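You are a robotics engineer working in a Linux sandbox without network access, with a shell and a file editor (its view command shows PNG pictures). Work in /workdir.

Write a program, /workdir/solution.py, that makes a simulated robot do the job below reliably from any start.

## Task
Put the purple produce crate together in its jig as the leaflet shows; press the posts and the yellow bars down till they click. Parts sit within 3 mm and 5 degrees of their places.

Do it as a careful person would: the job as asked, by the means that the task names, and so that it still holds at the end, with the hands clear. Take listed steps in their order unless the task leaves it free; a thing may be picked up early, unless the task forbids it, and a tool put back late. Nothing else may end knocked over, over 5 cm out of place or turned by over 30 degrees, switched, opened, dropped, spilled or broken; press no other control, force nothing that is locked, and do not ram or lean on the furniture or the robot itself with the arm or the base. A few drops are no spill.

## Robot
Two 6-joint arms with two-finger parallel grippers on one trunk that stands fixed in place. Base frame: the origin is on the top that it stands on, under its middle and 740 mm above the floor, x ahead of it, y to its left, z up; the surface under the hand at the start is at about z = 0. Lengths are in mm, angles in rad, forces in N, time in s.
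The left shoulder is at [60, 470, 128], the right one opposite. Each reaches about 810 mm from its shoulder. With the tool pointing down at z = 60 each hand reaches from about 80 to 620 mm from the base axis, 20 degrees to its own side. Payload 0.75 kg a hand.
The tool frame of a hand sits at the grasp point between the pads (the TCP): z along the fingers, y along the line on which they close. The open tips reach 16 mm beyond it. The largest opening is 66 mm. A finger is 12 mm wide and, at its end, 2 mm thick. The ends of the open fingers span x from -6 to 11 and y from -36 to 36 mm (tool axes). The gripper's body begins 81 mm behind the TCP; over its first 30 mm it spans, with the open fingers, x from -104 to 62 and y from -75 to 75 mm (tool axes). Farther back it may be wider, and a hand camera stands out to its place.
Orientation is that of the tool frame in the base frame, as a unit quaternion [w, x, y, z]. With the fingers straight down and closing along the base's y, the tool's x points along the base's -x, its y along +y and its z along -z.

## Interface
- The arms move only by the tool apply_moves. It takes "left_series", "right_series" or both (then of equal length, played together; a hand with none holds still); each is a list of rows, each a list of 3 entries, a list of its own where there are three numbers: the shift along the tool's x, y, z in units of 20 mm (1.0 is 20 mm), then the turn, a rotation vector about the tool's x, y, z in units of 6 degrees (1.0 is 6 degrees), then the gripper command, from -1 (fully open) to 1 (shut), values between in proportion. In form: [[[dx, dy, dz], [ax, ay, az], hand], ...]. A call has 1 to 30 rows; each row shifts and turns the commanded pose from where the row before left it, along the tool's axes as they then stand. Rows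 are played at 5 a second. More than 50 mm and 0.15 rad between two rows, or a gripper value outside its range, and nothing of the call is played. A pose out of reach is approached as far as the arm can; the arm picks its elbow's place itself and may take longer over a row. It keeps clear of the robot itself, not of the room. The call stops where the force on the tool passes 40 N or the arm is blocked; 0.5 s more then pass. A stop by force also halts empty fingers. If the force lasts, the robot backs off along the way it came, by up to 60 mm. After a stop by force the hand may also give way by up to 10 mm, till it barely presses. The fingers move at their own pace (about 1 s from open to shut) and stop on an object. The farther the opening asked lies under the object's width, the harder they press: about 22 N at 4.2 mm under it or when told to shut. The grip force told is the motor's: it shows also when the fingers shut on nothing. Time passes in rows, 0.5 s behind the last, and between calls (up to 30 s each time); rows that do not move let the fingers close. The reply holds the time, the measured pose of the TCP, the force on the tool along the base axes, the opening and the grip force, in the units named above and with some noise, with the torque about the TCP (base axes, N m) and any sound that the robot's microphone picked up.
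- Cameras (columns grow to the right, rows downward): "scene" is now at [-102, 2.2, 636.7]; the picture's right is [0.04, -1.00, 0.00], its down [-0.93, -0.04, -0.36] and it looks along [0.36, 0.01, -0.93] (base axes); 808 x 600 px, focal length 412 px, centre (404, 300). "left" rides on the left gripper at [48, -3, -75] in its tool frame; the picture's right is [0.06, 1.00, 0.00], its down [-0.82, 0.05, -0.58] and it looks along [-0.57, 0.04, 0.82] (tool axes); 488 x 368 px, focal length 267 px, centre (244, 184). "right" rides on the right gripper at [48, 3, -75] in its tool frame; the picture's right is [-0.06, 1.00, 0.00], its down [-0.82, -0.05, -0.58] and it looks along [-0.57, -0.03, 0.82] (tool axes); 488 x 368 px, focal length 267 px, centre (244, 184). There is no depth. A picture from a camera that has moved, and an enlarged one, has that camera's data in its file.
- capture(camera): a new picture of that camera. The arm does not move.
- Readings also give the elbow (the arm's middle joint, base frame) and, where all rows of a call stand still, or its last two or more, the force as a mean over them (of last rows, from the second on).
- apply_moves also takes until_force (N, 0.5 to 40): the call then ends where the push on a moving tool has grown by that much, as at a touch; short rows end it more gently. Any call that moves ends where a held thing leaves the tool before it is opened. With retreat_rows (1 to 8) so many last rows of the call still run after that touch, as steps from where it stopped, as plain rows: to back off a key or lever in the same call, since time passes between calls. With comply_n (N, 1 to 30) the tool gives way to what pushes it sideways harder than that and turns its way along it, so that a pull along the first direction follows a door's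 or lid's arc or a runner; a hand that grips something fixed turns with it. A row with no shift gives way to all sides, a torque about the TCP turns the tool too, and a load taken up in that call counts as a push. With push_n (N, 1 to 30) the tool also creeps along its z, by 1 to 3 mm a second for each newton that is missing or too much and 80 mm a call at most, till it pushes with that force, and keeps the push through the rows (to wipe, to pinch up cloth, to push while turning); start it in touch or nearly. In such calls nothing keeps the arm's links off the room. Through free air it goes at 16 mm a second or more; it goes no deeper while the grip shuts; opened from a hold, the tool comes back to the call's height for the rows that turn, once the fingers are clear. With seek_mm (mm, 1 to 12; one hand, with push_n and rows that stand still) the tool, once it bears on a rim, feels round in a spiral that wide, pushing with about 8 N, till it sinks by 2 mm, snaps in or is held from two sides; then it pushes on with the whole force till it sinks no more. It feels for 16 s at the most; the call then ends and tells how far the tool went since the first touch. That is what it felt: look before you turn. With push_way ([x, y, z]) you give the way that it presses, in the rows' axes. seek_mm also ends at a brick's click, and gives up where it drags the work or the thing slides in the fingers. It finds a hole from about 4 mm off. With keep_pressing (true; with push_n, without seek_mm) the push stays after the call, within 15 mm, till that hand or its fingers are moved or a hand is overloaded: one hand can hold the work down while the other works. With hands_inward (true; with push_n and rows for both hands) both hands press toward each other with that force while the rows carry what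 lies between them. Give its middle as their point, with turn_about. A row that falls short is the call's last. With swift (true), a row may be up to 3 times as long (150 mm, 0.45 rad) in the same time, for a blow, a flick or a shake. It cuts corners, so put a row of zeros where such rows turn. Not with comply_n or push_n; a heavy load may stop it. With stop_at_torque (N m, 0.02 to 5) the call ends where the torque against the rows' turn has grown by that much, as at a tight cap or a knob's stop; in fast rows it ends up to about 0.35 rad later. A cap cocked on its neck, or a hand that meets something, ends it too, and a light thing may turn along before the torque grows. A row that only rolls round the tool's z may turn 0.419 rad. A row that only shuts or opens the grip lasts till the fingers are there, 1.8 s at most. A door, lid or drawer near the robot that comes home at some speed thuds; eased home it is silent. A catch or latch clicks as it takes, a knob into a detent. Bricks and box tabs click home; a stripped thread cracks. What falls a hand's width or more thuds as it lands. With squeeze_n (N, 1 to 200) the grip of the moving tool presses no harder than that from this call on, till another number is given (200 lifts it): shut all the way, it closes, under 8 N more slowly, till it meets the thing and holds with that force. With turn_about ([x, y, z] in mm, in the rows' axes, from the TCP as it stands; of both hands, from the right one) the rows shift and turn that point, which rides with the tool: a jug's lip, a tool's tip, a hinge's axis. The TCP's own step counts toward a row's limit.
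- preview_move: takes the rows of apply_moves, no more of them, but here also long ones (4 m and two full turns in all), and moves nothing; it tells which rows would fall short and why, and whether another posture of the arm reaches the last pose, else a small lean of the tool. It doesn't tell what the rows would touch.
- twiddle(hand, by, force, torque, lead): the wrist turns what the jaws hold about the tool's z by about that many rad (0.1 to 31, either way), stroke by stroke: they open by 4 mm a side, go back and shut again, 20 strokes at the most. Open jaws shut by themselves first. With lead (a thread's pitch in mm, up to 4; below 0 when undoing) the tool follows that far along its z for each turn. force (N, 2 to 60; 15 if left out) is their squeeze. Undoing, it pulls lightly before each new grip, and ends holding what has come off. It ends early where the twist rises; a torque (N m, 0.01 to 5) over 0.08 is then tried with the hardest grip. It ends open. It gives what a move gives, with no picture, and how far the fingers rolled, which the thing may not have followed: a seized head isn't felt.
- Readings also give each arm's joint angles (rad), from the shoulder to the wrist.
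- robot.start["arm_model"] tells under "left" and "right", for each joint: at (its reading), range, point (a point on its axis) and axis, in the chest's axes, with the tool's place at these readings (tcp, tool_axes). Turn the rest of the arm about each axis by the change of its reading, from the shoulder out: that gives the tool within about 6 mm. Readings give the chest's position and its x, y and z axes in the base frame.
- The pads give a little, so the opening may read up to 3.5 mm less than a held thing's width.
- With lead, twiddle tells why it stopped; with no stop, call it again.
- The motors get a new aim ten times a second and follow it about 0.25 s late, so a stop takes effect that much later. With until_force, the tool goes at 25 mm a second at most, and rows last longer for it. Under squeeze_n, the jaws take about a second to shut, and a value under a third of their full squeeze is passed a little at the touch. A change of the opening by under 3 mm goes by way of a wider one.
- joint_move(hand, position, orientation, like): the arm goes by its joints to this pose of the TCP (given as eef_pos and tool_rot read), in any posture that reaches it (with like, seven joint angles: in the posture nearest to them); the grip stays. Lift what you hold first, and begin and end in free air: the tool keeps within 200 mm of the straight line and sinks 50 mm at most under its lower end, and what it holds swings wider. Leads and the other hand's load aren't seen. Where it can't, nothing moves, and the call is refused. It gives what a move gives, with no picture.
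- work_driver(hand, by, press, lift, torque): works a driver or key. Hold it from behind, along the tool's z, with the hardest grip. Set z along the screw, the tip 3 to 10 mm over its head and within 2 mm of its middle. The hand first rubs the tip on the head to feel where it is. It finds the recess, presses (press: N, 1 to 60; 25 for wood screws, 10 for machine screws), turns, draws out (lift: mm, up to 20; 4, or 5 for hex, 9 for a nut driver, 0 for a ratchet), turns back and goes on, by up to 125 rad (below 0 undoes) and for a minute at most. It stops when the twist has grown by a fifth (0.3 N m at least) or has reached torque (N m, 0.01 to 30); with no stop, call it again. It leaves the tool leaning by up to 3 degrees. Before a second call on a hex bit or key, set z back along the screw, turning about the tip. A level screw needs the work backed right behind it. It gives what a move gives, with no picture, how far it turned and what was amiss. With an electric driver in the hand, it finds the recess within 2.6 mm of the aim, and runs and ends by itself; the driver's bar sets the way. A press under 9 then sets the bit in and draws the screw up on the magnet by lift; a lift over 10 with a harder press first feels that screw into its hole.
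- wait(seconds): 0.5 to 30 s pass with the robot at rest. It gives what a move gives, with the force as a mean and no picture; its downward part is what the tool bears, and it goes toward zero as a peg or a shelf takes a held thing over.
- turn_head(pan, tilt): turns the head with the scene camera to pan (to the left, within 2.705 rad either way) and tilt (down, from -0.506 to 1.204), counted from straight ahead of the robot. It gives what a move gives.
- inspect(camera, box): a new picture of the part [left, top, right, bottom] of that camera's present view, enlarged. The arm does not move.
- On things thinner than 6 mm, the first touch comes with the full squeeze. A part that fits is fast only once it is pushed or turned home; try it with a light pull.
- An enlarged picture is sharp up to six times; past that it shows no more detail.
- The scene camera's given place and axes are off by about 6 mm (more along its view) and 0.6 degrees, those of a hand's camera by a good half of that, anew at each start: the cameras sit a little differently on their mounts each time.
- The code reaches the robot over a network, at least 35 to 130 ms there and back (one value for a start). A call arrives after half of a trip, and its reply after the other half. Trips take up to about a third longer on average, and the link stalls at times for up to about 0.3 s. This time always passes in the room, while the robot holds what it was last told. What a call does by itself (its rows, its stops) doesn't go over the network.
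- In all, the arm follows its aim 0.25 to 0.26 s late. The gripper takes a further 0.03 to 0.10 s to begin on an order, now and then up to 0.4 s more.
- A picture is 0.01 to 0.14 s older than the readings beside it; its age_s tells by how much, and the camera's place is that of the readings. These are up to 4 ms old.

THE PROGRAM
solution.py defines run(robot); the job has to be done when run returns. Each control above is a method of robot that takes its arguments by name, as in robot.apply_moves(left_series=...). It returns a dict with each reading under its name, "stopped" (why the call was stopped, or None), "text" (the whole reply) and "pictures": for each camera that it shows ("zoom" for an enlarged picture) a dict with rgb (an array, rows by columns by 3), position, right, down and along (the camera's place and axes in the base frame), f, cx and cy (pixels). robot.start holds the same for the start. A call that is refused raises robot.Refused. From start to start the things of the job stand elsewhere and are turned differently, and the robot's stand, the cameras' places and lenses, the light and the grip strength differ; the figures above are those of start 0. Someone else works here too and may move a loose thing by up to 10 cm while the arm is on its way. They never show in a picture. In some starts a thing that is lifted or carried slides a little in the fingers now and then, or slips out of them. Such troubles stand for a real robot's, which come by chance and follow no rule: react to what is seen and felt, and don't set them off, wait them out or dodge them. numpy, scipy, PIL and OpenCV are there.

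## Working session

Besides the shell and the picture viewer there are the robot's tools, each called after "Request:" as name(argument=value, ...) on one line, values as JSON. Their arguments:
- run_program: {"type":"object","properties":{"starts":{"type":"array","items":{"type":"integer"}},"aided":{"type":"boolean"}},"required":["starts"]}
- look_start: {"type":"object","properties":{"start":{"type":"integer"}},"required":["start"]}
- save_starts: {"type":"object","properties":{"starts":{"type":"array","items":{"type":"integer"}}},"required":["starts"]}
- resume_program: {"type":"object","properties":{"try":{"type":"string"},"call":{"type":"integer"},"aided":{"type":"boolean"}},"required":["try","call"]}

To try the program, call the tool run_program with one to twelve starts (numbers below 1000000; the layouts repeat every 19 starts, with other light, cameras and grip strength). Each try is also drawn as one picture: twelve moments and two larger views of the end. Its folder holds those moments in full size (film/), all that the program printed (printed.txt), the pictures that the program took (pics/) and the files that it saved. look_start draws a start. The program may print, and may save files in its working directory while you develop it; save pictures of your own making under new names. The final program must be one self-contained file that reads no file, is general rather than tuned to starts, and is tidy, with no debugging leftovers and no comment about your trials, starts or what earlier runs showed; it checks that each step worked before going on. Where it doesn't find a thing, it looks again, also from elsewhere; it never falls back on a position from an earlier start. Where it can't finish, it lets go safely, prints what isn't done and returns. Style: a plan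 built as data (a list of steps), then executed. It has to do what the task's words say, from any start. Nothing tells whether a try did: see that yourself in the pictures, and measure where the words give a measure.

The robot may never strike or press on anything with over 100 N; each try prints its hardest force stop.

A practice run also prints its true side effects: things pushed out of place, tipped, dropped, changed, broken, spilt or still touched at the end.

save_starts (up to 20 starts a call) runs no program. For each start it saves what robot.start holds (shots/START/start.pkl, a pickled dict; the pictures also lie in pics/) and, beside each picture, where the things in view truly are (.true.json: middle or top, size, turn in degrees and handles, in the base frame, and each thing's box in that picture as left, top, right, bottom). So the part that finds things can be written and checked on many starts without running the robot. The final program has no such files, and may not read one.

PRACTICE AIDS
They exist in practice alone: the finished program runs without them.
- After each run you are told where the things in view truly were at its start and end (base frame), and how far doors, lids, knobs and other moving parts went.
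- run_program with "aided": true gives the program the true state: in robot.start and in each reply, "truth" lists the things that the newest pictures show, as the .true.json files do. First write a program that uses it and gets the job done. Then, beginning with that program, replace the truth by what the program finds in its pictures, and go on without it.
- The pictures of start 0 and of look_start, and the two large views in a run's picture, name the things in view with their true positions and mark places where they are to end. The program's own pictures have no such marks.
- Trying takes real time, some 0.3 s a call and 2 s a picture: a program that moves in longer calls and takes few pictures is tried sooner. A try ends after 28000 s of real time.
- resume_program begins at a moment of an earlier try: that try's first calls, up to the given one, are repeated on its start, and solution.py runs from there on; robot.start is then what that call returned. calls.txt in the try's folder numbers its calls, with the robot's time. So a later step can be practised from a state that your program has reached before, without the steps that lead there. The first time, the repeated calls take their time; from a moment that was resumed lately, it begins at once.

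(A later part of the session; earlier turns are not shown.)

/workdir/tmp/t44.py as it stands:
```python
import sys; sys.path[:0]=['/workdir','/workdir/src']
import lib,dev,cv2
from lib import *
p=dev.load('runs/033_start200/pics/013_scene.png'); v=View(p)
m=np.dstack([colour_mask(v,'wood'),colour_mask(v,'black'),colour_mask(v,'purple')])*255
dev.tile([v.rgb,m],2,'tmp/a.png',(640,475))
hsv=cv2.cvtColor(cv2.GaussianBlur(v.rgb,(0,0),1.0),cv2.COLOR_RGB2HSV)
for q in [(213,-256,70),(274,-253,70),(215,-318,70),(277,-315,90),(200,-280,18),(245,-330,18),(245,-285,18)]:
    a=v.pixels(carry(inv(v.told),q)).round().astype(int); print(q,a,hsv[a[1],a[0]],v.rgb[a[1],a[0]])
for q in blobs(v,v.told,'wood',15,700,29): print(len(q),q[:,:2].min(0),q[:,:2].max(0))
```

```bash
cd /workdir && cat src/h_fit.py && cat src/b_shapes.py
```

```text
# ---------------------------------------------------------------- fitting the parts

class Fitter(Handler):
    """Puts the parts in their places."""

    def calibrate(self, arm):
        """Learns the arm's errors from a few pictures of the crate's floor."""
        arm.fingers(66)
        fingers_seen, hand_seen = self.find_fingers(arm), False
        for x, y, yaw in ((0, 90, 90), (-60, 60, 0), (-20, 120, 45)):
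            arm.travel(self.poses["floor"] @ shift(x, y * arm.sign, 190) @ turn(z=-arm.sign * yaw * DEG) @ DOWN)
            fingers_seen = fingers_seen or self.find_fingers(arm)
            hand_seen = self.find_hand(arm, self.view(arm.side)) or hand_seen
        arm.park()
        self.find_hand(arm, self.view(arm.side))
        if not (fingers_seen and hand_seen):
            raise Trouble(f"the {arm.side} camera's pictures make no sense")

    def prepare(self):
        for arm in self.arms.values():
            arm.park()
        if not self.find_floor():
            raise Trouble("the crate's floor is not to be seen")
        self.find_leaflet()
        for holder in ("stand", "block", None):
            self.take_stock(holder)
        for arm in self.arms.values():
            self.calibrate(arm)

    def make_room(self, kind, place):
        """Finds the part, the arm and the grasp to begin with, after dragging a hemmed-in part out if that helps."""
        for drags in range(4):
            names = self.locate(kind)
            best = self.best_way(names, place)
            cost = self.taking(best[1], best[0], best[2])[0] if best else 100
            hemmed_in = names[0] not in self.stocked and cost > 16
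            plan = self.best_drag(names[0], cost - 4) if hemmed_in and drags < 3 else None
            if plan is None:
                break
            self.drag(names[0], *plan)
        if best is None:
            raise Trouble(f"no hand can take {names[0]} where it is")
        return best

    def fetch(self, kind, place):
        """Gets a part, well held, over its place.  Returns the arm and the place turned the handiest way."""
        for _ in range(8):
            arm = next((arm for arm in self.arms.values() if arm.load), None)
            if arm is None:
                name, arm, grasp = self.make_room(kind, place)
                self.take(arm, name, grasp)
                checkpoint(self, 'taken')
            self.state()
            held = self.held(arm)
            fitting, resting = self.fitting(arm, arm.load, held, place), self.resting(arm, arm.load, held)
            note('fetch', arm.side, arm.load, fitting, resting)
            if fitting < min(resting + 6, 18):
                turned = self.bring(arm, place)
                if firm(kind, self.held(arm)):
                    return arm, turned
            elif resting < 20:
                self.set_down(arm)
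            else:
                self.hand_over(arm, place)
        raise Trouble(f"no hand gets a good hold of a {kind}")

    # -- seating: each returns whether the part went home

    def seat_post(self, arm, place):
        arm.go(self.tool_for(arm, place @ shift(z=SOCKET_DEPTH + 15)), pace=18)
        self.measure(arm, WATCHED["post"])
        arm.settle(self.tool_for(arm, place @ shift(z=SOCKET_DEPTH + 5)), 0.8, 3, arm.hold[:3, 3])
        for force in (18, 26):
            arm.play([arm.command] * 3, push_n=force, seek_mm=4)
            arm.adrift = True
            note('seated', six(nudge(np.eye(4), self.miss(arm, place))), arm.heard)
            if arm.latched or self.miss(arm, place)[2] > SOCKET_DEPTH - 4:
                break
        return arm.latched

    def seat_wall(self, arm, place):
        kind = kind_of(arm.load)
        half, entry = SHAPES[kind].boxes[0, 1, 0], place @ shift(z=WALL_HEIGHT)

        def dipped(depth, rise, back):
            """The wall with one lower corner so deep in its groove and so far back, and the other end raised."""
            return entry @ shift(half - back, 0, -depth) @ turn(y=rise / (2 * half)) @ shift(-half)

        arm.go(self.tool_for(arm, entry @ shift(z=24)), pace=18)
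        self.measure(arm, WATCHED[kind])
        arm.settle(self.tool_for(arm, dipped(-5, 14, 2)), 0.9, 3, arm.hold[:3, 3])
        self.measure(arm, WATCHED[kind])
        for stage in ((7, 14, 2), (8, 12, -2), (14, 2, -1.5), (30, 0, 0)):
            arm.glide(self.tool_for(arm, dipped(*stage)), pace=2.5, free=False, strict=False)
            note('dipped', stage, six(nudge(np.eye(4), self.miss(arm, dipped(*stage)))), arm.force)
            if self.miss(arm, dipped(*stage))[2] > 7:
                return False
        self.measure(arm, WATCHED[kind])
        if np.any(np.abs(self.miss(arm, dipped(30, 0, 0))) > (3, 3, 7, 4 * DEG, 3 * DEG, 1.5 * DEG)):
            return False
        arm.glide(self.tool_for(arm, place @ shift(z=-2)), pace=4, free=False, strict=False)
        note('wall down', six(nudge(np.eye(4), self.miss(arm, place))), arm.force)
        return self.miss(arm, place)[2] < 8

    def seat_bar(self, arm, place):
        arm.go(self.tool_for(arm, place @ shift(z=26)))
        self.measure(arm, WATCHED["bar"])
        arm.settle(self.tool_for(arm, place @ shift(z=19)), 0.9, 4, arm.hold[:3, 3])
        arm.glide(self.tool_for(arm, place @ shift(z=5)), pace=2, free=False, strict=False)
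        note('bar on', six(nudge(np.eye(4), self.miss(arm, place))), arm.heard, arm.force)
        for beyond in (1, 6, 10, 14):
            if arm.latched or self.miss(arm, place)[2] > 9:
                break
            arm.glide(self.tool_for(arm, place @ shift(z=-beyond)), pace=2, free=False, strict=False)
            note('bar pressed', six(nudge(np.eye(4), self.miss(arm, place))), arm.heard, arm.force)
        arm.relax()
        return arm.latched

    def sits_right(self, name):
        """Whether the scene camera shows a part at its place in the crate."""
        self.state()
        view, poses = self.close_up(name), self.state()
        sights = [self.sight(view, "scene", n) for n in ["floor", *self.placed]]
        ties = [(None, "floor", poses["floor"], FLOOR_PLAY)]
        ties += [("floor", n, place, spread(2, 2) if n == name else spread(0.3, 0.2))
                 for n, place in self.placed.items()]
        poses = fit(poses, ["floor", *self.placed], sights, ties)[0]
        miss, match = offset(poses["floor"] @ self.placed[name], poses[name]), matches(sights, poses)
        show(sights, poses, 'inspect'); note('inspect', name, {k: match[k] for k in (name, 'floor')}, six(nudge(np.eye(4), miss)))
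        self.poses["floor"] = poses["floor"]
        return match[name] > 0.5 and np.linalg.norm(miss[:3]) < 3 and np.linalg.norm(miss[3:]) < 4 * DEG

    def put_in(self, kind, place):
        """Fetches a part, seats it at its place and lets it go.  Returns its name."""
        arm, place = self.fetch(kind, place)
        checkpoint(self, 'in hand')
        name, seat = arm.load, {"post": self.seat_post, "bar": self.seat_bar}.get(kind, self.seat_wall)
        try:
            if not seat(arm, place):
                raise Trouble(f"{name} does not go in")
        except Trouble:
            if not arm.latched:
                raise
        self.placed[name] = place
        self.let_go(arm)
        return name

    def fit_part(self, kind, place):
        """Fills a place.  A wall that sits badly is taken out again; what has clicked in stays."""
        there = [name for name, at in self.placed.items() if np.allclose(at[:3, 3], place[:3, 3])]
        name = there[0] if there else self.put_in(kind, place)
        if not (self.sits_right(name) or self.sits_right(name)) and "wall" in kind:
            del self.placed[name], self.poses[name]
            raise Trouble(f"{name} does not sit right")

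    def check_crate(self):
        """Looks at all parts once more, but for the short walls, which the bars now hide and hold down."""
        for arm in self.arms.values():
            arm.park()
        amiss = [name for name in self.placed if kind_of(name) != "short wall" and not self.sits_right(name)]
        if amiss:
            raise Trouble(", ".join(amiss) + " not seen to sit right")

    # -- when something has gone wrong

    def recover(self):
        """Draws the hands up out of whatever they are at, with their loads if they still
        have them.  A part whose hold keeps failing is put down, to be taken anew."""
        for arm in self.arms.values():
            arm.take_reply(self.robot.wait(seconds=1.0))
            if arm.load and arm.opening < EMPTY:
                note('LOST', arm.load, arm.opening)
                self.poses.pop(arm.load, None)
                self.stocked -= {name for name in KIT if kind_of(name) == kind_of(arm.load) == "bar"}
                arm.load = None
        for arm in sorted(self.arms.values(), key=lambda arm: arm.load is not None):
            if arm.load:
                arm.rise(CARRY[kind_of(arm.load)])
                arm.anchor()
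                arm.setbacks += 1
                if arm.setbacks >= 3:
                    self.put_away(arm)
                continue
            if arm.lowest(arm.tool) < CLEAR or arm.other.load:
                if arm.grip == 1 and arm.opening > EMPTY:
                    arm.fingers(arm.opening + 12)
                arm.play([arm.command @ shift(z=-back) for back in range(5, 65, 5)])
                arm.rise(CLEAR + 24)
            arm.park()

    def give_up(self):
        """Leaves the hands empty and clear."""
        for arm in self.arms.values():
            if arm.load:
                self.put_away(arm)
            arm.fingers(66)


# ---------------------------------------------------------------- the job

Step = namedtuple("Step", "label action arguments", defaults=[()])

LENGTHWISE = turn(z=np.pi / 2)

# The leaflet's steps; a part's place is given on the crate's floor, which comes lying in its jig.
PLAN = [
    Step("find the floor, the parts and the hands", Fitter.prepare),
    Step("press in the far left post", Fitter.fit_part, ("post", shift(SOCKET_X, SOCKET_Y, -SOCKET_DEPTH))),
    Step("press in the near left post", Fitter.fit_part, ("post", shift(-SOCKET_X, SOCKET_Y, -SOCKET_DEPTH))),
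    Step("press in the far right post", Fitter.fit_part, ("post", shift(SOCKET_X, -SOCKET_Y, -SOCKET_DEPTH))),
    Step("press in the near right post", Fitter.fit_part, ("post", shift(-SOCKET_X, -SOCKET_Y, -SOCKET_DEPTH))),
    Step("slide in the far long wall", Fitter.fit_part, ("long wall", shift(SOCKET_X) @ LENGTHWISE)),
    Step("slide in the near long wall", Fitter.fit_part, ("long wall", shift(-SOCKET_X) @ LENGTHWISE)),
    Step("slide in the left short wall", Fitter.fit_part, ("short wall", shift(0, SOCKET_Y))),
    Step("slide in the right short wall", Fitter.fit_part, ("short wall", shift(0, -SOCKET_Y))),
    Step("press on the left bar", Fitter.fit_part, ("bar", shift(0, SOCKET_Y, WALL_HEIGHT))),
    Step("press on the right bar", Fitter.fit_part, ("bar", shift(0, -SOCKET_Y, WALL_HEIGHT))),
    Step("check the whole crate", Fitter.check_crate),
]
ATTEMPTS = 8

RECOVER = Step("draw the hands back", Fitter.recover)
GIVE_UP = Step("put down what is held", Fitter.give_up)


def works(fitter, step):
    """Does a step once, and tells whether it worked."""
    try:
        note('#### STEP', step.label)
        step.action(fitter, *step.arguments)
    except Exception as trouble:
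        note('TROUBLE', step.label, trouble if isinstance(trouble, (Trouble, fitter.robot.Refused)) else 'CRASH ' + traceback.format_exc())
        print(f"Setback on trying to {step.label}: {trouble}")
        return False
    checkpoint(fitter, step.label)
    return True


def carry_out(fitter, step):
    """Does a step, drawing back and trying again after any trouble."""
    for _ in range(ATTEMPTS):
        if works(fitter, step):
            return True
        works(fitter, RECOVER) or works(fitter, RECOVER)
    return False


def run(robot):
    fitter = Fitter(robot)
    for index, step in enumerate(PLAN):
        if not carry_out(fitter, step):
            note('GAVE UP')
            carry_out(fitter, GIVE_UP)
            print("Not done: " + "; ".join(left.label for left in PLAN[index:]) + ".")
            return
    note('FINISHED')
    print("The crate is together.")

# ---------------------------------------------------------------- shapes of the parts

NONE = (0.0, 0.0, 0.0)
X, Y, Z = np.eye(3)

FLOOR_TOP = 24.0
SOCKET_X, SOCKET_Y, SOCKET_DEPTH = 75.0, 115.0, 14.0
POST_SHOULDER = 108.0
WALL_HEIGHT = 94.0
BAR_THICKNESS = 12.0


def edge(start, end, dark=NONE, facing=NONE, also=NONE, bulge=NONE):
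    """A straight edge.  `dark` points to its darker side, if that is known.  It
    counts only for an eye on the side `facing` (and `also`).  A rounded edge is
    given by its axis and by `bulge`, its radius pointing outward."""
    return start, end, dark, facing, also, bulge


def outline(start, end, one, other, radius=0.0):
    """The edge between two faces with these normals, when only one of them is seen."""
    one, other = np.array(one, float), np.array(other, float)
    inset, bulge = radius * (one + other), radius * (one + other) / np.sqrt(2)
    return [edge(start - inset, end - inset, NONE, s * one, -s * other, bulge) for s in (1, -1)]


def box_outline(low, high, radius=0.0):
    middle, half, edges = (np.array(low) + high) / 2, (np.array(high) - low) / 2, []
    for way, one, other in ((X, Y, Z), (Y, Z, X), (Z, X, Y)):
        for a, b in ((1, 1), (1, -1), (-1, 1), (-1, -1)):
            centre, run = middle + half * (a * one + b * other), way * (half - radius)
            edges += outline(centre - run, centre + run, a * one, b * other, radius)
    return edges


def sides(x, y, half_x, half_y, z):
    """The sides of a level rectangle: from, to and the way inward."""
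    corners = np.array([(x + a * half_x, y + b * half_y, z) for a, b in ((1, 1), (-1, 1), (-1, -1), (1, -1))], float)
    return [(corners[i - 1], corners[i], np.cross(Z, np.sign(corners[i] - corners[i - 1]))) for i in range(4)]


class Shape:
    """Edges to look for, and boxes that hide what lies behind them."""

    def __init__(self, edges=(), boxes=(), halo=1.0):
        self.edges = np.array(edges, float).reshape(-1, 6, 3)
        self.boxes = np.array(boxes, float).reshape(-1, 2, 3)
        self.halo = halo

    def corners(self):
        return lattice(*zip(self.boxes[:, 0].min(0), self.boxes[:, 1].max(0)))

    def middle(self):
        return self.corners().mean(0)

    def facets(self):
        """The faces of the box round it all, in small pieces: their middles
        (from the box's own) and their normals times their areas."""
        size, points, normals = np.ptp(self.corners(), axis=0), [], []
        counts = np.clip(np.round(size / 8), 1, 12).astype(int)
        steps = [(np.arange(n) + 0.5) * length / n - length / 2 for n, length in zip(counts, size)]
        for axis in range(3):
            for sign in (1, -1):
                face = lattice(*steps[:axis], [sign * size[axis] / 2], *steps[axis + 1:])
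                points += list(face)
                normals += [sign * np.eye(3)[axis] * size.min() / size[axis] / len(face)] * len(face)
        return np.float32(points), np.float32(normals)

    def skin(self, pitch):
        """Points all over the boxes."""
        points = []
        for low, high in self.boxes:
            grid = lattice(*[np.linspace(a, b, int((b - a) / pitch) + 2) for a, b in zip(low, high)])
            points.append(grid[np.any((grid == low) | (grid == high), 1)])
        return np.vstack(points)

    def distances(self, points):
        """How far those points are that come within 30 mm; below zero if they are inside."""
        points = points[np.all((points > self.boxes[:, 0].min(0) - 30) & (points < self.boxes[:, 1].max(0) + 30), 1)]
        beyond = np.maximum(self.boxes[:, 0] - points[:, None], points[:, None] - self.boxes[:, 1])
        return (np.linalg.norm(np.maximum(beyond, 0), axis=2) + np.minimum(beyond.max(2), 0)).min(1, initial=30)

    def distance(self, points):
        return self.distances(points).min(initial=30)

    def holds(self, points):
        """Which of the points are inside."""
        return np.all((points[:, None] > self.boxes[:, 0]) & (points[:, None] < self.boxes[:, 1]), 2).any(1)

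    def edge_points(self, eye, pitch):
        """Points along the edges, with each edge's direction and darker side."""
        edges = self.edges[np.all(np.einsum("nkj,nj->nk", self.edges[:, 3:5], eye - self.edges[:, 0]) >= 0, 1)]
        run = edges[:, 1] - edges[:, 0]
        length = np.linalg.norm(run, axis=1)
        out = np.cross(run, eye - edges[:, 0])
        out *= (np.sign(np.sum(out * edges[:, 5], 1)) * np.linalg.norm(edges[:, 5], axis=1)
                / (np.linalg.norm(out, axis=1) + 1e-9))[:, None]
        counts = np.maximum(np.round(length / pitch).astype(int), 1)
        index = np.repeat(np.arange(len(counts)), counts)
        share = (np.arange(len(index)) - np.repeat(np.cumsum(counts) - counts, counts) + 1) / (counts[index] + 1)
        return (edges[:, 0] + out)[index] + run[index] * share[:, None], (run / length[:, None])[index], edges[index, 2]


def floor_shape():
    """Origin in the middle of the top face, the long side along y."""
    edges = [edge(a, b, inward, inward) for a, b, inward in sides(0, 0, 95, 135, 0)]
    for x in (SOCKET_X, -SOCKET_X):
        for y in (SOCKET_Y, -SOCKET_Y):
            edges += [edge(a, b, inward) for a, b, inward in sides(x, y, 12.5, 12.5, 0)]
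    for x in (-40, 0, 40):
        for y in np.linspace(-80, 80, 7):
            for a, b, inward in sides(x, y, 12, 3, 0)[1::2] + sides(x, y, 14.8, 1, 0)[::2]:
                edges += [edge(a, b, inward, inward), edge(a, b, NONE, -inward)]
    return Shape(edges, [((-95, -135, -20), (95, 135, 0))])


def post_shape():
    """Origin under the foot.  Four ribs leave a groove in each face; a pin stands on top."""
    top, flare, groove, mouth = POST_SHOULDER, 103.0, 2.4, 4.4
    edges = [edge((0, 0, top + 1), (0, 0, top + 10), bulge=(s * 3.2, s * 3.2, 0)) for s in (1, -1)]
    boxes = [((-12, -12, 0), (12, 12, 14)), ((-6, -6, 0), (6, 6, top)), ((-4.5, -4.5, top), (4.5, 4.5, 121))]
    for quarter in range(4):
        axes = np.round(rot((0, 0, quarter * np.pi / 2)))
        face = [edge((12, 12, 15), (12, 12, top)), edge((12, -2, 14), (12, 2, 14), Z, X)]
        face += outline(np.array((12, -10.5, 0)), np.array((12, 10.5, 0)), X, -Z, 1.0)
        face += outline(np.array((12, 12, 1.5)), np.array((12, 12, 13)), X, Y, 1.0)
        for s in (1, -1):
            face += [edge((12, s * groove, 15), (12, s * groove, flare), -s * Y, X),
                     edge((12, s * groove, flare), (12, s * mouth, top), -s * Y, X),
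                     edge((12, s * mouth, top), (12, s * 12, top)),
                     edge((12, s * mouth, top), (6, s * mouth, top), NONE, Z)]
        edges += list(np.array(face, float) @ axes.T)
        for box in (((groove, groove, 0), (12, 12, flare)), ((mouth, mouth, flare), (12, 12, top))):
            boxes.append(np.sort(np.array(box) @ axes.T, 0))
    return Shape(edges, boxes)


def wall_shape(half, columns):
    """Origin under the middle of the lower edge, the length along x.  A rail runs along the top."""
    plate, rail = ((-half, -2, 0), (half, 2, WALL_HEIGHT)), ((10 - half, -5, 76), (half - 10, 5, WALL_HEIGHT))
    edges = [e for e in box_outline(*plate) if min(e[0][2], e[1][2]) < WALL_HEIGHT or abs(e[1][0] - e[0][0]) < 1]
    edges += [e for e in box_outline(*rail, 1.0) if e[0][2] > 90 or abs(e[1][2] - e[0][2]) > 1]
    slot = ((X, 7.5 * Z, 2.75), (-X, 7.5 * Z, 2.75), (Z, 0.7 * X, 10.35), (-Z, 0.7 * X, 10.35))
    for s in (1, -1):
        for end in (1, -1):
            corner = np.array((end * half, 2 * s, WALL_HEIGHT))
            edges += outline(corner - end * 9 * X, corner, Z, s * Y)
        for x in np.linspace(17 - half, half - 17, columns):
            for z in (24.0, 53.0):
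                for way, run, far in slot:
                    centre = np.array((x, 2 * s, z)) + way * far
                    edges += [edge(centre - run, centre + run, NONE, s * Y - 0.25 * way, way),
                              edge(centre - run, centre + run, NONE, s * Y + 0.25 * way, -way - 0.4 * s * Y)]
    return Shape(edges, [plate, rail])


def bar_shape():
    """Origin under the middle, the length along x, a hole near each end and a rib on top."""
    plate, rib = ((-89, -14, 0), (89, 14, BAR_THICKNESS)), ((-45, -7, BAR_THICKNESS), (45, 7, 20))
    edges = box_outline(*plate)
    edges += [edge(a, b, NONE, -inward - 0.25 * Z, Z) for a, b, inward in sides(0, 0, 89, 14, BAR_THICKNESS)]
    edges += [e for e in box_outline(*rib, 1.0) if min(e[0][2], e[1][2]) > 18]
    for x in (SOCKET_X, -SOCKET_X):
        for z, face in ((BAR_THICKNESS, Z), (0, -Z)):
            rim = [(x + 5.95 * np.cos(a), 5.95 * np.sin(a), z) for a in np.arange(17) * np.pi / 8]
            edges += [edge(a, b, NONE, face) for a, b in zip(rim, rim[1:])]
    return Shape(edges, [plate, rib])


def fingers_shape(opening):
    """The fingers in the tool's frame, which has the middle of the fingertips at z = 16."""
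    half, edges, boxes = opening / 2, [], []
    for s in (1, -1):
        edges += [edge((4.85, s * half, 16), (-4.85, s * half, 16), s * Y),
                  edge((-4.85, s * half, 16), (-18.5, s * (half + 3.85), -20), s * Y),
                  edge((4.85, s * (half + 2.46), 16), (11.33, s * (half + 12.33), -12), -s * Y)]
        for low, high, wide, thick in ((6, 16, 7, 6), (-6, 6, 10, 10), (-18, -6, 14, 14),
                                       (-28, -18, 17, 17), (-40, -28, 19, 22), (-81, -40, 26, 32)):
            boxes.append(np.sort([(-wide, s * half, low), (wide, s * (half + thick), high)], 0))
    return Shape(edges, boxes, halo=1.5)


def hand_shape(opening):
    """The fingers with the gripper's body and its camera."""
    body = [((-110, -30, -150), (0, 30, -81)), ((-32, -78, -125), (28, 78, -81)), ((-40, -40, -250), (40, 40, -125)),
            ((53, -16, -100), (66, 16, -68)), ((25, -16, -125), (66, 16, -84))]
    return Shape(boxes=[*body, *fingers_shape(opening).boxes], halo=1.5)


@cache
def hand_skin(opening):
    return hand_shape(opening).skin(9)


FLOOR = floor_shape()
SHAPES = {"post": post_shape(), "bar": bar_shape(),
          "long wall": wall_shape(108.5, 10), "short wall": wall_shape(68.5, 6)}
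BLOCK = Shape(boxes=[((-50, -50, 0), (50, 50, 20))])
STAND = Shape(boxes=[((-60, -86, 0), (60, 86, 30))])
GROUND = Shape(boxes=[((-95, -135, -24), (95, 135, 0)),  # the crate's floor
                      ((-101, -141, -24), (101, 141, -8)), ((-109, -149, -24), (109, 149, -20)),  # its jig
                      ((-900, -900, -200), (900, 900, -24))])  # the table
LEAFLET = Shape([edge((0, -210, 0), (0, 210, 0), -Z), edge((0, -210, 300), (0, 210, 300)),
                 edge((0, -210, 0), (0, -210, 300)), edge((0, 210, 0), (0, 210, 300))],
                [((0, -210, 0), (120, 210, 300))])
FOREARM = Shape(boxes=[((-45, -45, -50), (45, 45, 340))])


# The kit: each part's kind, the holder that it comes in, and its place there.
KIT = {f"post {i + 1}": ("post", "block", shift(x, y, 6))
       for i, (x, y) in enumerate(((31, 31), (-31, 31), (-31, -31), (31, -31)))}
KIT.update({name: (name[:-2], "stand", shift(0, y, 8))
            for name, y in (("short wall 1", -66), ("short wall 2", -22), ("long wall 1", 22), ("long wall 2", 66))})
KIT.update({"bar 1": ("bar", None, None), "bar 2": ("bar", None, None)})


def flips(name):
    """The turns about a part's middle that leave its outline nearly as it is."""
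    middle, step = shape_of(name).middle(), 1 if kind_of(name) == "bar" else 2
    return [pose(middle) @ turn(x=k * np.pi / 2) @ pose(-middle) for k in range(0, 4, step)]


def pole_distance(points):
    """How far these points are from the middle of the pole that carries the scene camera."""
    return np.hypot(points[:, 0] + 0.157 * points[:, 2], points[:, 1])


def kind_of(name):
    return KIT[name][0]


def shape_of(name):
    return {"floor": FLOOR, "block": BLOCK, "stand": STAND, "leaflet": LEAFLET}.get(name) or SHAPES[kind_of(name)]


def colour_of(name):
    return {"post": "black", "floo": "black", "bar ": "yellow", "long": "purple", "shor": "purple"}.get(name[:4])


CLEAR = 146.0  # nothing on the table is this high, the leaflet aside
CARRY = {"post": 180, "long wall": 170, "short wall": 170, "bar": 185}  # height of a carried part's underside


def lifted(name, part):
    """A part's pose at carrying height, levelled if it is nearly upright."""
    if lean_of(part) < 12 * DEG:
        return level(part, CARRY[kind_of(name)])
    return shift(z=CARRY[kind_of(name)] - carry(part, shape_of(name).corners())[:, 2].min()) @ part
```

```bash
cd /workdir && cat src/g_skills.py && cat src/dev.py && cat tmp/ed.py
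```

```text
# ---------------------------------------------------------------- handling

# What the cameras are to show of a part on its way down.
WATCHED = {"post": lattice((-30, 30), (-30, 30), (-10, 40)),
           "long wall": lattice((-128, 128), (-12, 12), (-40, WALL_HEIGHT)),
           "short wall": lattice((-88, 88), (-12, 12), (-40, WALL_HEIGHT)),
           "bar": lattice((-95, 95), (-16, 16), (-40, 20))}

GENTLE = 18.0  # the force, in N, at which a hand stops on its way to a part


class Handler(Planner):
    """Takes parts up, carries them, hands them over and puts them down."""

    # -- taking

    def aim_at(self, arm, name, reach):
        """Looks at a part with the hand's camera and puts the hand's pose right."""
        if name in self.stocked:
            names = [n for n in sorted(self.stocked) if KIT[n][1] == KIT[name][1]] if KIT[name][1] else [name]
            things = {n: spread((0.7, 0.7, 0.3), (0.7, 0.7, 1)) for n in names}
        else:
            things = {name: spread(1, 1)}
        view = self.view(arm.side)
        found = self.observe(arm, things, {arm.side: view}, (reach, 8, 5, 3), fair=False)
        note('aim_at', name, found.match, 'tool', six(inv(arm.tool) @ found.poses[arm.side]), 'part', six(inv(self.poses[name]) @ found.poses[name]))
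        slid = kind_of(name) != "post" and has_slid(self.sight(view, arm.side, name), found.poses)
        if slid or found.match[name] < (0.45 if name in self.stocked else 0.33):
            show(LAST, found.poses, 'bad')  # DEV
            raise Trouble(f"{name} is not where it was")
        self.accept(found)

    def clasp(self, arm, name, grasp, part, like):
        """Shuts the fingers on a part at this pose, by a grasp that is meant for that turn of it."""
        arm.fingers(0)
        skew, part = wrap(yaw_of(like), np.pi / 2), part @ like
        note('clasp', name, arm.opening, 'miss', six(inv(part @ grasp.hand) @ arm.tool), skew / DEG)
        if not max(grasp.width - 4.5, EMPTY) < arm.opening < grasp.width * (np.cos(skew) + abs(np.sin(skew))) + 2:
            raise Trouble(f"the {arm.side} fingers missed {name}")
        if arm.opening > grasp.width + 1:  # held by its edges, it has not rolled over
            part = part @ turn(z=-skew)
        arm.load, arm.hold, arm.heard, arm.setbacks = name, inv(arm.tool) @ part, "", 0
        arm.hold[1, 3] -= carry(arm.hold, carry(grasp.hand, (0, 0, 10)))[1]

    def grip(self, arm, name, grasp):
        """Comes down over a part, the fingers sliding along its sides, and shuts them on it."""
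        like = self.taking(arm, name, grasp)[1]
        up = way_up(self.poses[name] @ like, grasp)
        hover, rest = standoff(kind_of(name), grasp, up), 2 * grasp.press

        def over(height):
            return self.poses[name] @ like @ pose(height * up) @ grasp.hand

        self.failed.append(over(0))
        arm.open_to(grasp.opening)
        arm.travel(arm.clear(over(hover), CLEAR + 19))
        arm.go(over(hover), pace=15)
        self.aim_at(arm, name, 18)
        arm.glide(over(hover - 14), until_force=GENTLE)
        arm.glide(over(rest + 2), pace=5, until_force=GENTLE)
        self.aim_at(arm, name, 14)
        if apart(over(rest), arm.tool) > 1.8:
            arm.settle(over(rest), 1.2, 3)
        if grasp.press:
            arm.glide(over(-grasp.press), pace=2, free=False)
        self.clasp(arm, name, grasp, self.poses[name], like)
        self.failed.pop()
        self.stocked.discard(name)
        self.haunts[name].append(self.poses[name])

    def way_out(self, arm, part):
        """A pose for a low part from which it can rise without catching under the arm's foot or on another part."""
        name, foot = arm.load, arm.chain.points[0]
        skin, middle = shape_of(name).skin(4), carry(part, shape_of(name).middle())

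        def distance(trial):
            return np.linalg.norm(carry(trial, skin)[:, :2] - foot[:2], axis=1).min()

        length = part[:3, 2 if kind_of(name) == "post" else 0]
        length = length * np.sign((middle - foot) @ length)
        away, pitch, room, farthest = pose(middle) @ turn(z=np.arctan2(length[1], length[0])), np.eye(4), 6, np.inf
        if distance(part) < FOOT_RADIUS + 8:
            steps = lattice(range(0, 85, 4), (0, -10, 10, -20, 20, -40, 40), (0, -10, 10))
            room, farthest = 12, FOOT_RADIUS + 16
            pitch = shift(-89) @ turn(y=-9 * DEG) @ shift(89) if kind_of(name) == "bar" else pitch
        elif lean_of(part) > 12 * DEG and self.gap(carry(part, skin), name) < room:
            steps = lattice(range(-8, 9, 4), range(-8, 9, 4), range(-15, 16, 5))
        else:
            return part
        trials = [(away @ shift(x, y) @ turn(z=yaw * DEG) @ pitch @ inv(away) @ part,
                   abs(x) + 2 * abs(y) + 2 * abs(yaw)) for x, y, yaw in steps]
        trials = [(trial, cost + 10 * max(room - self.gap(carry(trial, skin), name), 0))
                  for trial, cost in trials if FOOT_RADIUS + 8 < distance(trial) < farthest]
        return min(trials, key=lambda item: item[1])[0] if trials else part

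    def take(self, arm, name, grasp):
        """Grips a part and lifts it clear."""
        slotted = kind_of(name) != "bar" and lean_of(self.poses[name]) < 12 * DEG
        self.grip(arm, name, grasp)
        part = shift(z=28 if slotted else 6) @ arm.tool @ arm.hold
        out = self.way_out(arm, part)
        note('way_out', six(inv(part) @ out))
        if slotted or out is not part:
            arm.glide(part @ inv(arm.hold))
        if out is not part:
            arm.glide(out @ inv(arm.hold), strict=False, until_force=GENTLE)
        arm.go(shift(z=40) @ out @ inv(arm.hold), lifted(name, out) @ inv(arm.hold), pace=15, high=True)

    def drag(self, name, arm, touch, way, after):
        """Draws a part along the ground with the shut fingertips pressed lightly on it."""
        arm.open_to(0)
        arm.travel(arm.clear(touch, CLEAR + 19))
        arm.go(shift(z=55) @ touch, pace=15)
        self.aim_at(arm, name, 18)
        self.haunts[name] += [self.poses.pop(name), after]
        arm.glide(shift(z=2) @ touch, pace=6, until_force=GENTLE)
        steps = np.r_[0, 0, 0, np.linspace(0, 1, int(np.linalg.norm(way) / 4) + 2)]
        arm.play([pose(share * way * (1 + 5 / max(np.linalg.norm(way), 5))) @ arm.command for share in steps], push_n=6)
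        note('dragged', six(inv(pose(way) @ touch) @ arm.tool), arm.force)
        arm.command, arm.adrift = arm.read, True
        arm.rise(CLEAR + 24)
        arm.park()

    # -- carrying

    def measure(self, arm, points, margin=10, meeting=False):
        """Finds how the held part stands to the crate, or at a meeting to the other
        hand.  The other cameras look at these points of the part."""
        name, other = arm.load, arm.other
        points = carry(arm.tool @ arm.hold, points)
        points = np.vstack([points + margin * way for way in (X, -X, Y, -Y, Z, -Z)])
        views = {arm.side: self.view(arm.side), "scene": self.view("scene", points),
                 other.side: self.view(other.side, np.vstack([points, carry(self.poses["floor"], FLOOR.corners())]))}
        if not self.find_hand(other, views[other.side]) and not meeting:
            del views[other.side]
        found = self.observe(arm, self.crate(), views)
        if found.match["floor"] < 0.5 and self.find_hand(arm, views[arm.side]):
            found = self.observe(arm, self.crate(), views)
        first, was = found.match[name], arm.hold  # DEV
        slides = [pose(length * (Z if kind_of(name) == "post" else X)) for length in range(-60, 61, 12) if length]
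        same, *flipped = flips(name)
        for swings, changes in (([0], [same]), ((30, -30, 60, -60, 90, -90), [same]), ([0], flipped + slides)):
            hold, match = self.search_hold(arm, views, found.poses, swings, changes)
            if match > max(found.match[name] + 0.06, 0.5):
                note('SLID', name, found.match[name], match, six(inv(arm.hold) @ hold))
                arm.hold = hold
                found = self.observe(arm, self.crate(), views)
            if found.match[name] > 0.55:
                break
        note('measure', name, [first, match, found.match[name], found.match['floor']], 'hold', six(inv(was) @ inv(found.poses[arm.side]) @ found.poses[name]), 'tool', six(inv(arm.tool) @ found.poses[arm.side]))
        if found.match[name] < 0.45 or (found.match["floor"] < 0.45 and not meeting):
            show(LAST, found.poses, 'bad')  # DEV
            raise Trouble(f"{name} is not seen in the hand")
        self.accept(found)

    def held(self, arm):
        """The grasp that a hand has on its load now."""
        width = round(arm.opening) + 1
        return Grasp(inv(arm.hold), width, width + 16)

    def tool_for(self, arm, place):
        return self.poses["floor"] @ place @ inv(arm.hold)

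    def miss(self, arm, place):
        return offset(self.poses["floor"] @ place, arm.tool @ arm.hold)

    def bring(self, arm, place):
        """Carries the held part over its place.  Returns that place, turned the handiest way."""
        floor, name = self.poses["floor"], arm.load
        part = self.best_turn(arm, name, floor @ place, self.held(arm), watched=True)[0]
        self.haunts[name].append(part)
        arm.travel(lifted(name, part) @ inv(arm.hold))
        self.measure(arm, shape_of(name).corners(), 45)
        return inv(floor) @ part

    def let_go(self, arm, wider=19):
        """Opens the fingers and draws the hand up and away."""
        self.poses[arm.load], arm.load = arm.tool @ arm.hold, None
        arm.fingers(arm.opening + wider)
        arm.glide(shift(z=30) @ arm.tool, pace=6, strict=False)
        arm.rise(CLEAR + 24)
        arm.park()

    def set_down(self, arm):
        """Stands a post, or lays a bar, where either hand can take it anew."""
        name = arm.load
        place = self.bring(arm, self.relay(kind_of(name)))
        arm.go(self.tool_for(arm, place @ shift(z=20)), pace=18)
        self.measure(arm, WATCHED[kind_of(name)])
        arm.settle(self.tool_for(arm, place @ shift(z=7)), 1.5, 2, arm.hold[:3, 3])
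        arm.glide(self.tool_for(arm, place @ shift(z=-1.5)), pace=2, free=False)
        note('set down', six(nudge(np.eye(4), self.miss(arm, place))))
        self.let_go(arm, 29)
        self.poses[name] = level(self.poses[name], FLOOR_TOP + place[2, 3])

    def hand_over(self, giver, place):
        """Passes a part from hand to hand above the crate, for a grasp that is good for this place."""
        name, taker = giver.load, giver.other
        corners = shape_of(name).corners()
        for _ in range(3):
            hold = giver.hold
            _, grasp, like, part = self.passing(giver, name, self.held(giver), place)
            if grasp is None:
                raise Trouble(f"the {taker.side} hand has no way to take {name} over")
            note('passing', _, six(like @ grasp.hand @ shift(z=16) @ DOWN), 'at', six(part))
            giver.travel(part @ inv(hold))
            self.measure(giver, corners, 35, meeting=True)
            if apart(hold, giver.hold, 80) < 10:
                break

        def before(distance):
            return giver.tool @ giver.hold @ like @ grasp.hand @ shift(z=-distance)

        back = standoff(kind_of(name), grasp, -grasp.hand[:3, 2])
        taker.open_to(grasp.opening)
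        taker.travel(shift(y=40 * taker.sign) @ before(back + 15))
        taker.go(before(back), pace=12)
        for distance in (back - 12, 0):
            self.measure(giver, corners, meeting=True)
            taker.glide(before(distance))
        self.clasp(taker, name, grasp, giver.tool @ giver.hold, like)
        giver.load = None
        giver.fingers(giver.opening + 18)
        giver.glide(giver.tool @ shift(z=-60), pace=6)
        giver.park()

    def put_away(self, arm):
        """Sets a part that cannot be fitted down on the freest bit of the table."""
        tool, name = arm.tool, arm.load
        points = np.vstack([carry(arm.hold, shape_of(name).skin(12)), hand_skin(66)])
        spots = [arm.clear(pose((x, y * arm.sign, -200), tool[:3, :3]), 1)
                 for x, y in product(range(20, 340, 40), range(180, 520, 40))]
        spots = [spot for spot in spots if max(arm.strain(spot), arm.strain(arm.clear(spot, CLEAR + 24))) < 20]
        if spots:
            spot = max(spots, key=lambda spot: self.gap(carry(spot, points), name))
            arm.travel(arm.clear(spot, CLEAR + 24))
            arm.go(shift(z=20) @ spot, pace=15)
            arm.glide(spot, pace=2, free=False, strict=False)
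            self.let_go(arm)
            self.haunts[name].append(self.poses.pop(name))
import numpy as np, json, cv2, glob, pickle
from PIL import Image
def load(path):
    path=path.replace('.png','').replace('.json','')
    d=json.load(open(path+'.json'))
    d={k:(np.array(v) if isinstance(v,list) else v) for k,v in d.items()}
    d['rgb']=np.array(Image.open(path+'.png').convert('RGB'))
    return d
def backproj(p,u,v,z):
    d=p['along']+p['right']*(u-p['cx'])/p['f']+p['down']*(v-p['cy'])/p['f']
    return p['position']+d*(z-p['position'][2])/d[2]
def bright(rgb,g=0.55):
    return (255*(rgb/255.)**g).astype(np.uint8)
def tile(ims,cols,path,size=None):
    ims=[cv2.resize(i,size,interpolation=cv2.INTER_AREA) if size else i for i in ims]
    h=max(i.shape[0] for i in ims); w=max(i.shape[1] for i in ims)
    W=np.zeros((h*((len(ims)+cols-1)//cols),w*cols,3),np.uint8)
    for k,i in enumerate(ims):
        W[(k//cols)*h:(k//cols)*h+i.shape[0],(k%cols)*w:(k%cols)*w+i.shape[1]]=i
    Image.fromarray(W).save(path)
def draw(view,sights,poses,width=1.5,g=0.6,scale=1):
    im=cv2.resize(bright(view.rgb,g),None,fx=scale,fy=scale,interpolation=cv2.INTER_CUBIC)
    for s in sights:
        if s.view is not view: continue
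        s.search(poses,4)
        if not len(s.points): continue
        _,_,at,_,_=s.project(poses); _,_,gap,w=s.misses(poses,width)
        for a,ww in zip(at,w):
            c=(0,255,0) if ww>0.4 else ((255,255,0) if ww>0.1 else (255,0,0))
            cv2.circle(im,tuple(int(round(((x+.5)*scale-.5)*16)) for x in a),18,c,-1,cv2.LINE_AA,4)
    return im
np.set_printoptions(precision=2,suppress=True,linewidth=170)
def six(T):
    from scipy.spatial.transform import Rotation
    return np.r_[T[:3,3],np.degrees(Rotation.from_matrix(T[:3,:3]).as_rotvec())]
class Fake:
    """Offline robot: serves the start pictures, enlarging by interpolation."""
    def __init__(s,n): s.start=pickle.load(open(f'/workdir/shots/{n}/start.pkl','rb')); s.truth=json.load(open(f'/workdir/shots/{n}/pics/000_scene.true.json'))['things']
    def capture(s,camera): return {'pictures':{camera:s.start['pictures'][camera]}}
    def inspect(s,camera,box):
        p=dict(s.start['pictures'][camera]); h,w=p['rgb'].shape[:2]; k=min(w/(box[2]-box[0]),h/(box[3]-box[1]),1.5)
        p['rgb']=cv2.resize(p['rgb'][box[1]:box[3],box[0]:box[2]],None,fx=k,fy=k,interpolation=cv2.INTER_CUBIC)
        p['f']*=k; p['cx']=(p['cx']-box[0])*k; p['cy']=(p['cy']-box[1])*k
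        return {'pictures':{'zoom':p}}
class Replay:
    """Offline robot: plays back the replies of a run from a call on."""
    offline=True
    class Refused(Exception): pass
    class End(BaseException): pass
    def __init__(s,run,call=0):
        s.dir=f'/workdir/runs/{run}'; s.log={}; f=open(s.dir+'/replies.pkl','rb'); s.n=call
        while True:
            try: c,name,k,r=pickle.load(f)
            except Exception: break
            if name=='start': s.start=r; s.first=c
            else: s.log[c]=(name,k,r)
    def reply(s,n):
        r=dict(s.log[n][2])
        for cam,p in r['pictures'].items():
            files=sorted(glob.glob(f'{s.dir}/pics/*_{cam}.png'),key=lambda f:int(f.split('/')[-1].split('_')[0]))
            calls=[c for c,v in s.log.items() if cam in v[2]['pictures']]
            g=[files[calls.index(n)-len(calls)]]
            p['rgb']=np.array(Image.open(g[0]).convert('RGB'))
        return r
    def __getattr__(s,name):
        def g(**k):
            s.n+=1
            if s.n not in s.log or s.log[s.n][0]!=name: raise Replay.End(f'call {s.n}: {name} vs {s.log.get(s.n,[None])[0]}')
            return s.reply(s.n)
        return g
def sub(path, old, new):
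    s=open(path).read(); assert s.count(old)==1,(path,old,s.count(old)); open(path,'w').write(s.replace(old,new))
def cut(path, a, b, new):
    s=open(path).read(); assert s.count(a)==1,(path,a,s.count(a)); i=s.index(a); j=s.index(b,i) if b else len(s); open(path,'w').write(s[:i]+new+s[j:])
A,B,C,D,E,F,G,H=('/workdir/src/'+n for n in ('a_geom.py','b_shapes.py','c_fit.py','d_arm.py','e_eyes.py','f_grasps.py','g_skills.py','h_fit.py'))
```

```bash
cd /workdir && python3 tmp/t44.py
```

```text
(213, -256, 70) [563 268] [18 33 39] [36 35 32]
(274, -253, 70) [560 239] [20 44 35] [33 31 27]
(215, -318, 70) [597 270] [19 58 35] [35 31 26]
(277, -315, 90) [598 236] [17 48 48] [53 49 44]
(200, -280, 18) [564 287] [ 14 147 118] [116  80  47]
(245, -330, 18) [588 269] [ 0  7 38] [29 28 29]
(245, -285, 18) [565 267] [15 47 43] [40 37 32]
2815 [ 38.64 168.87] [216.63 356.41]
1192 [ 180.71 -334.15] [ 464.75 -195.51]
320 [ 359.44 -116.83] [610.91 171.7 ]
```

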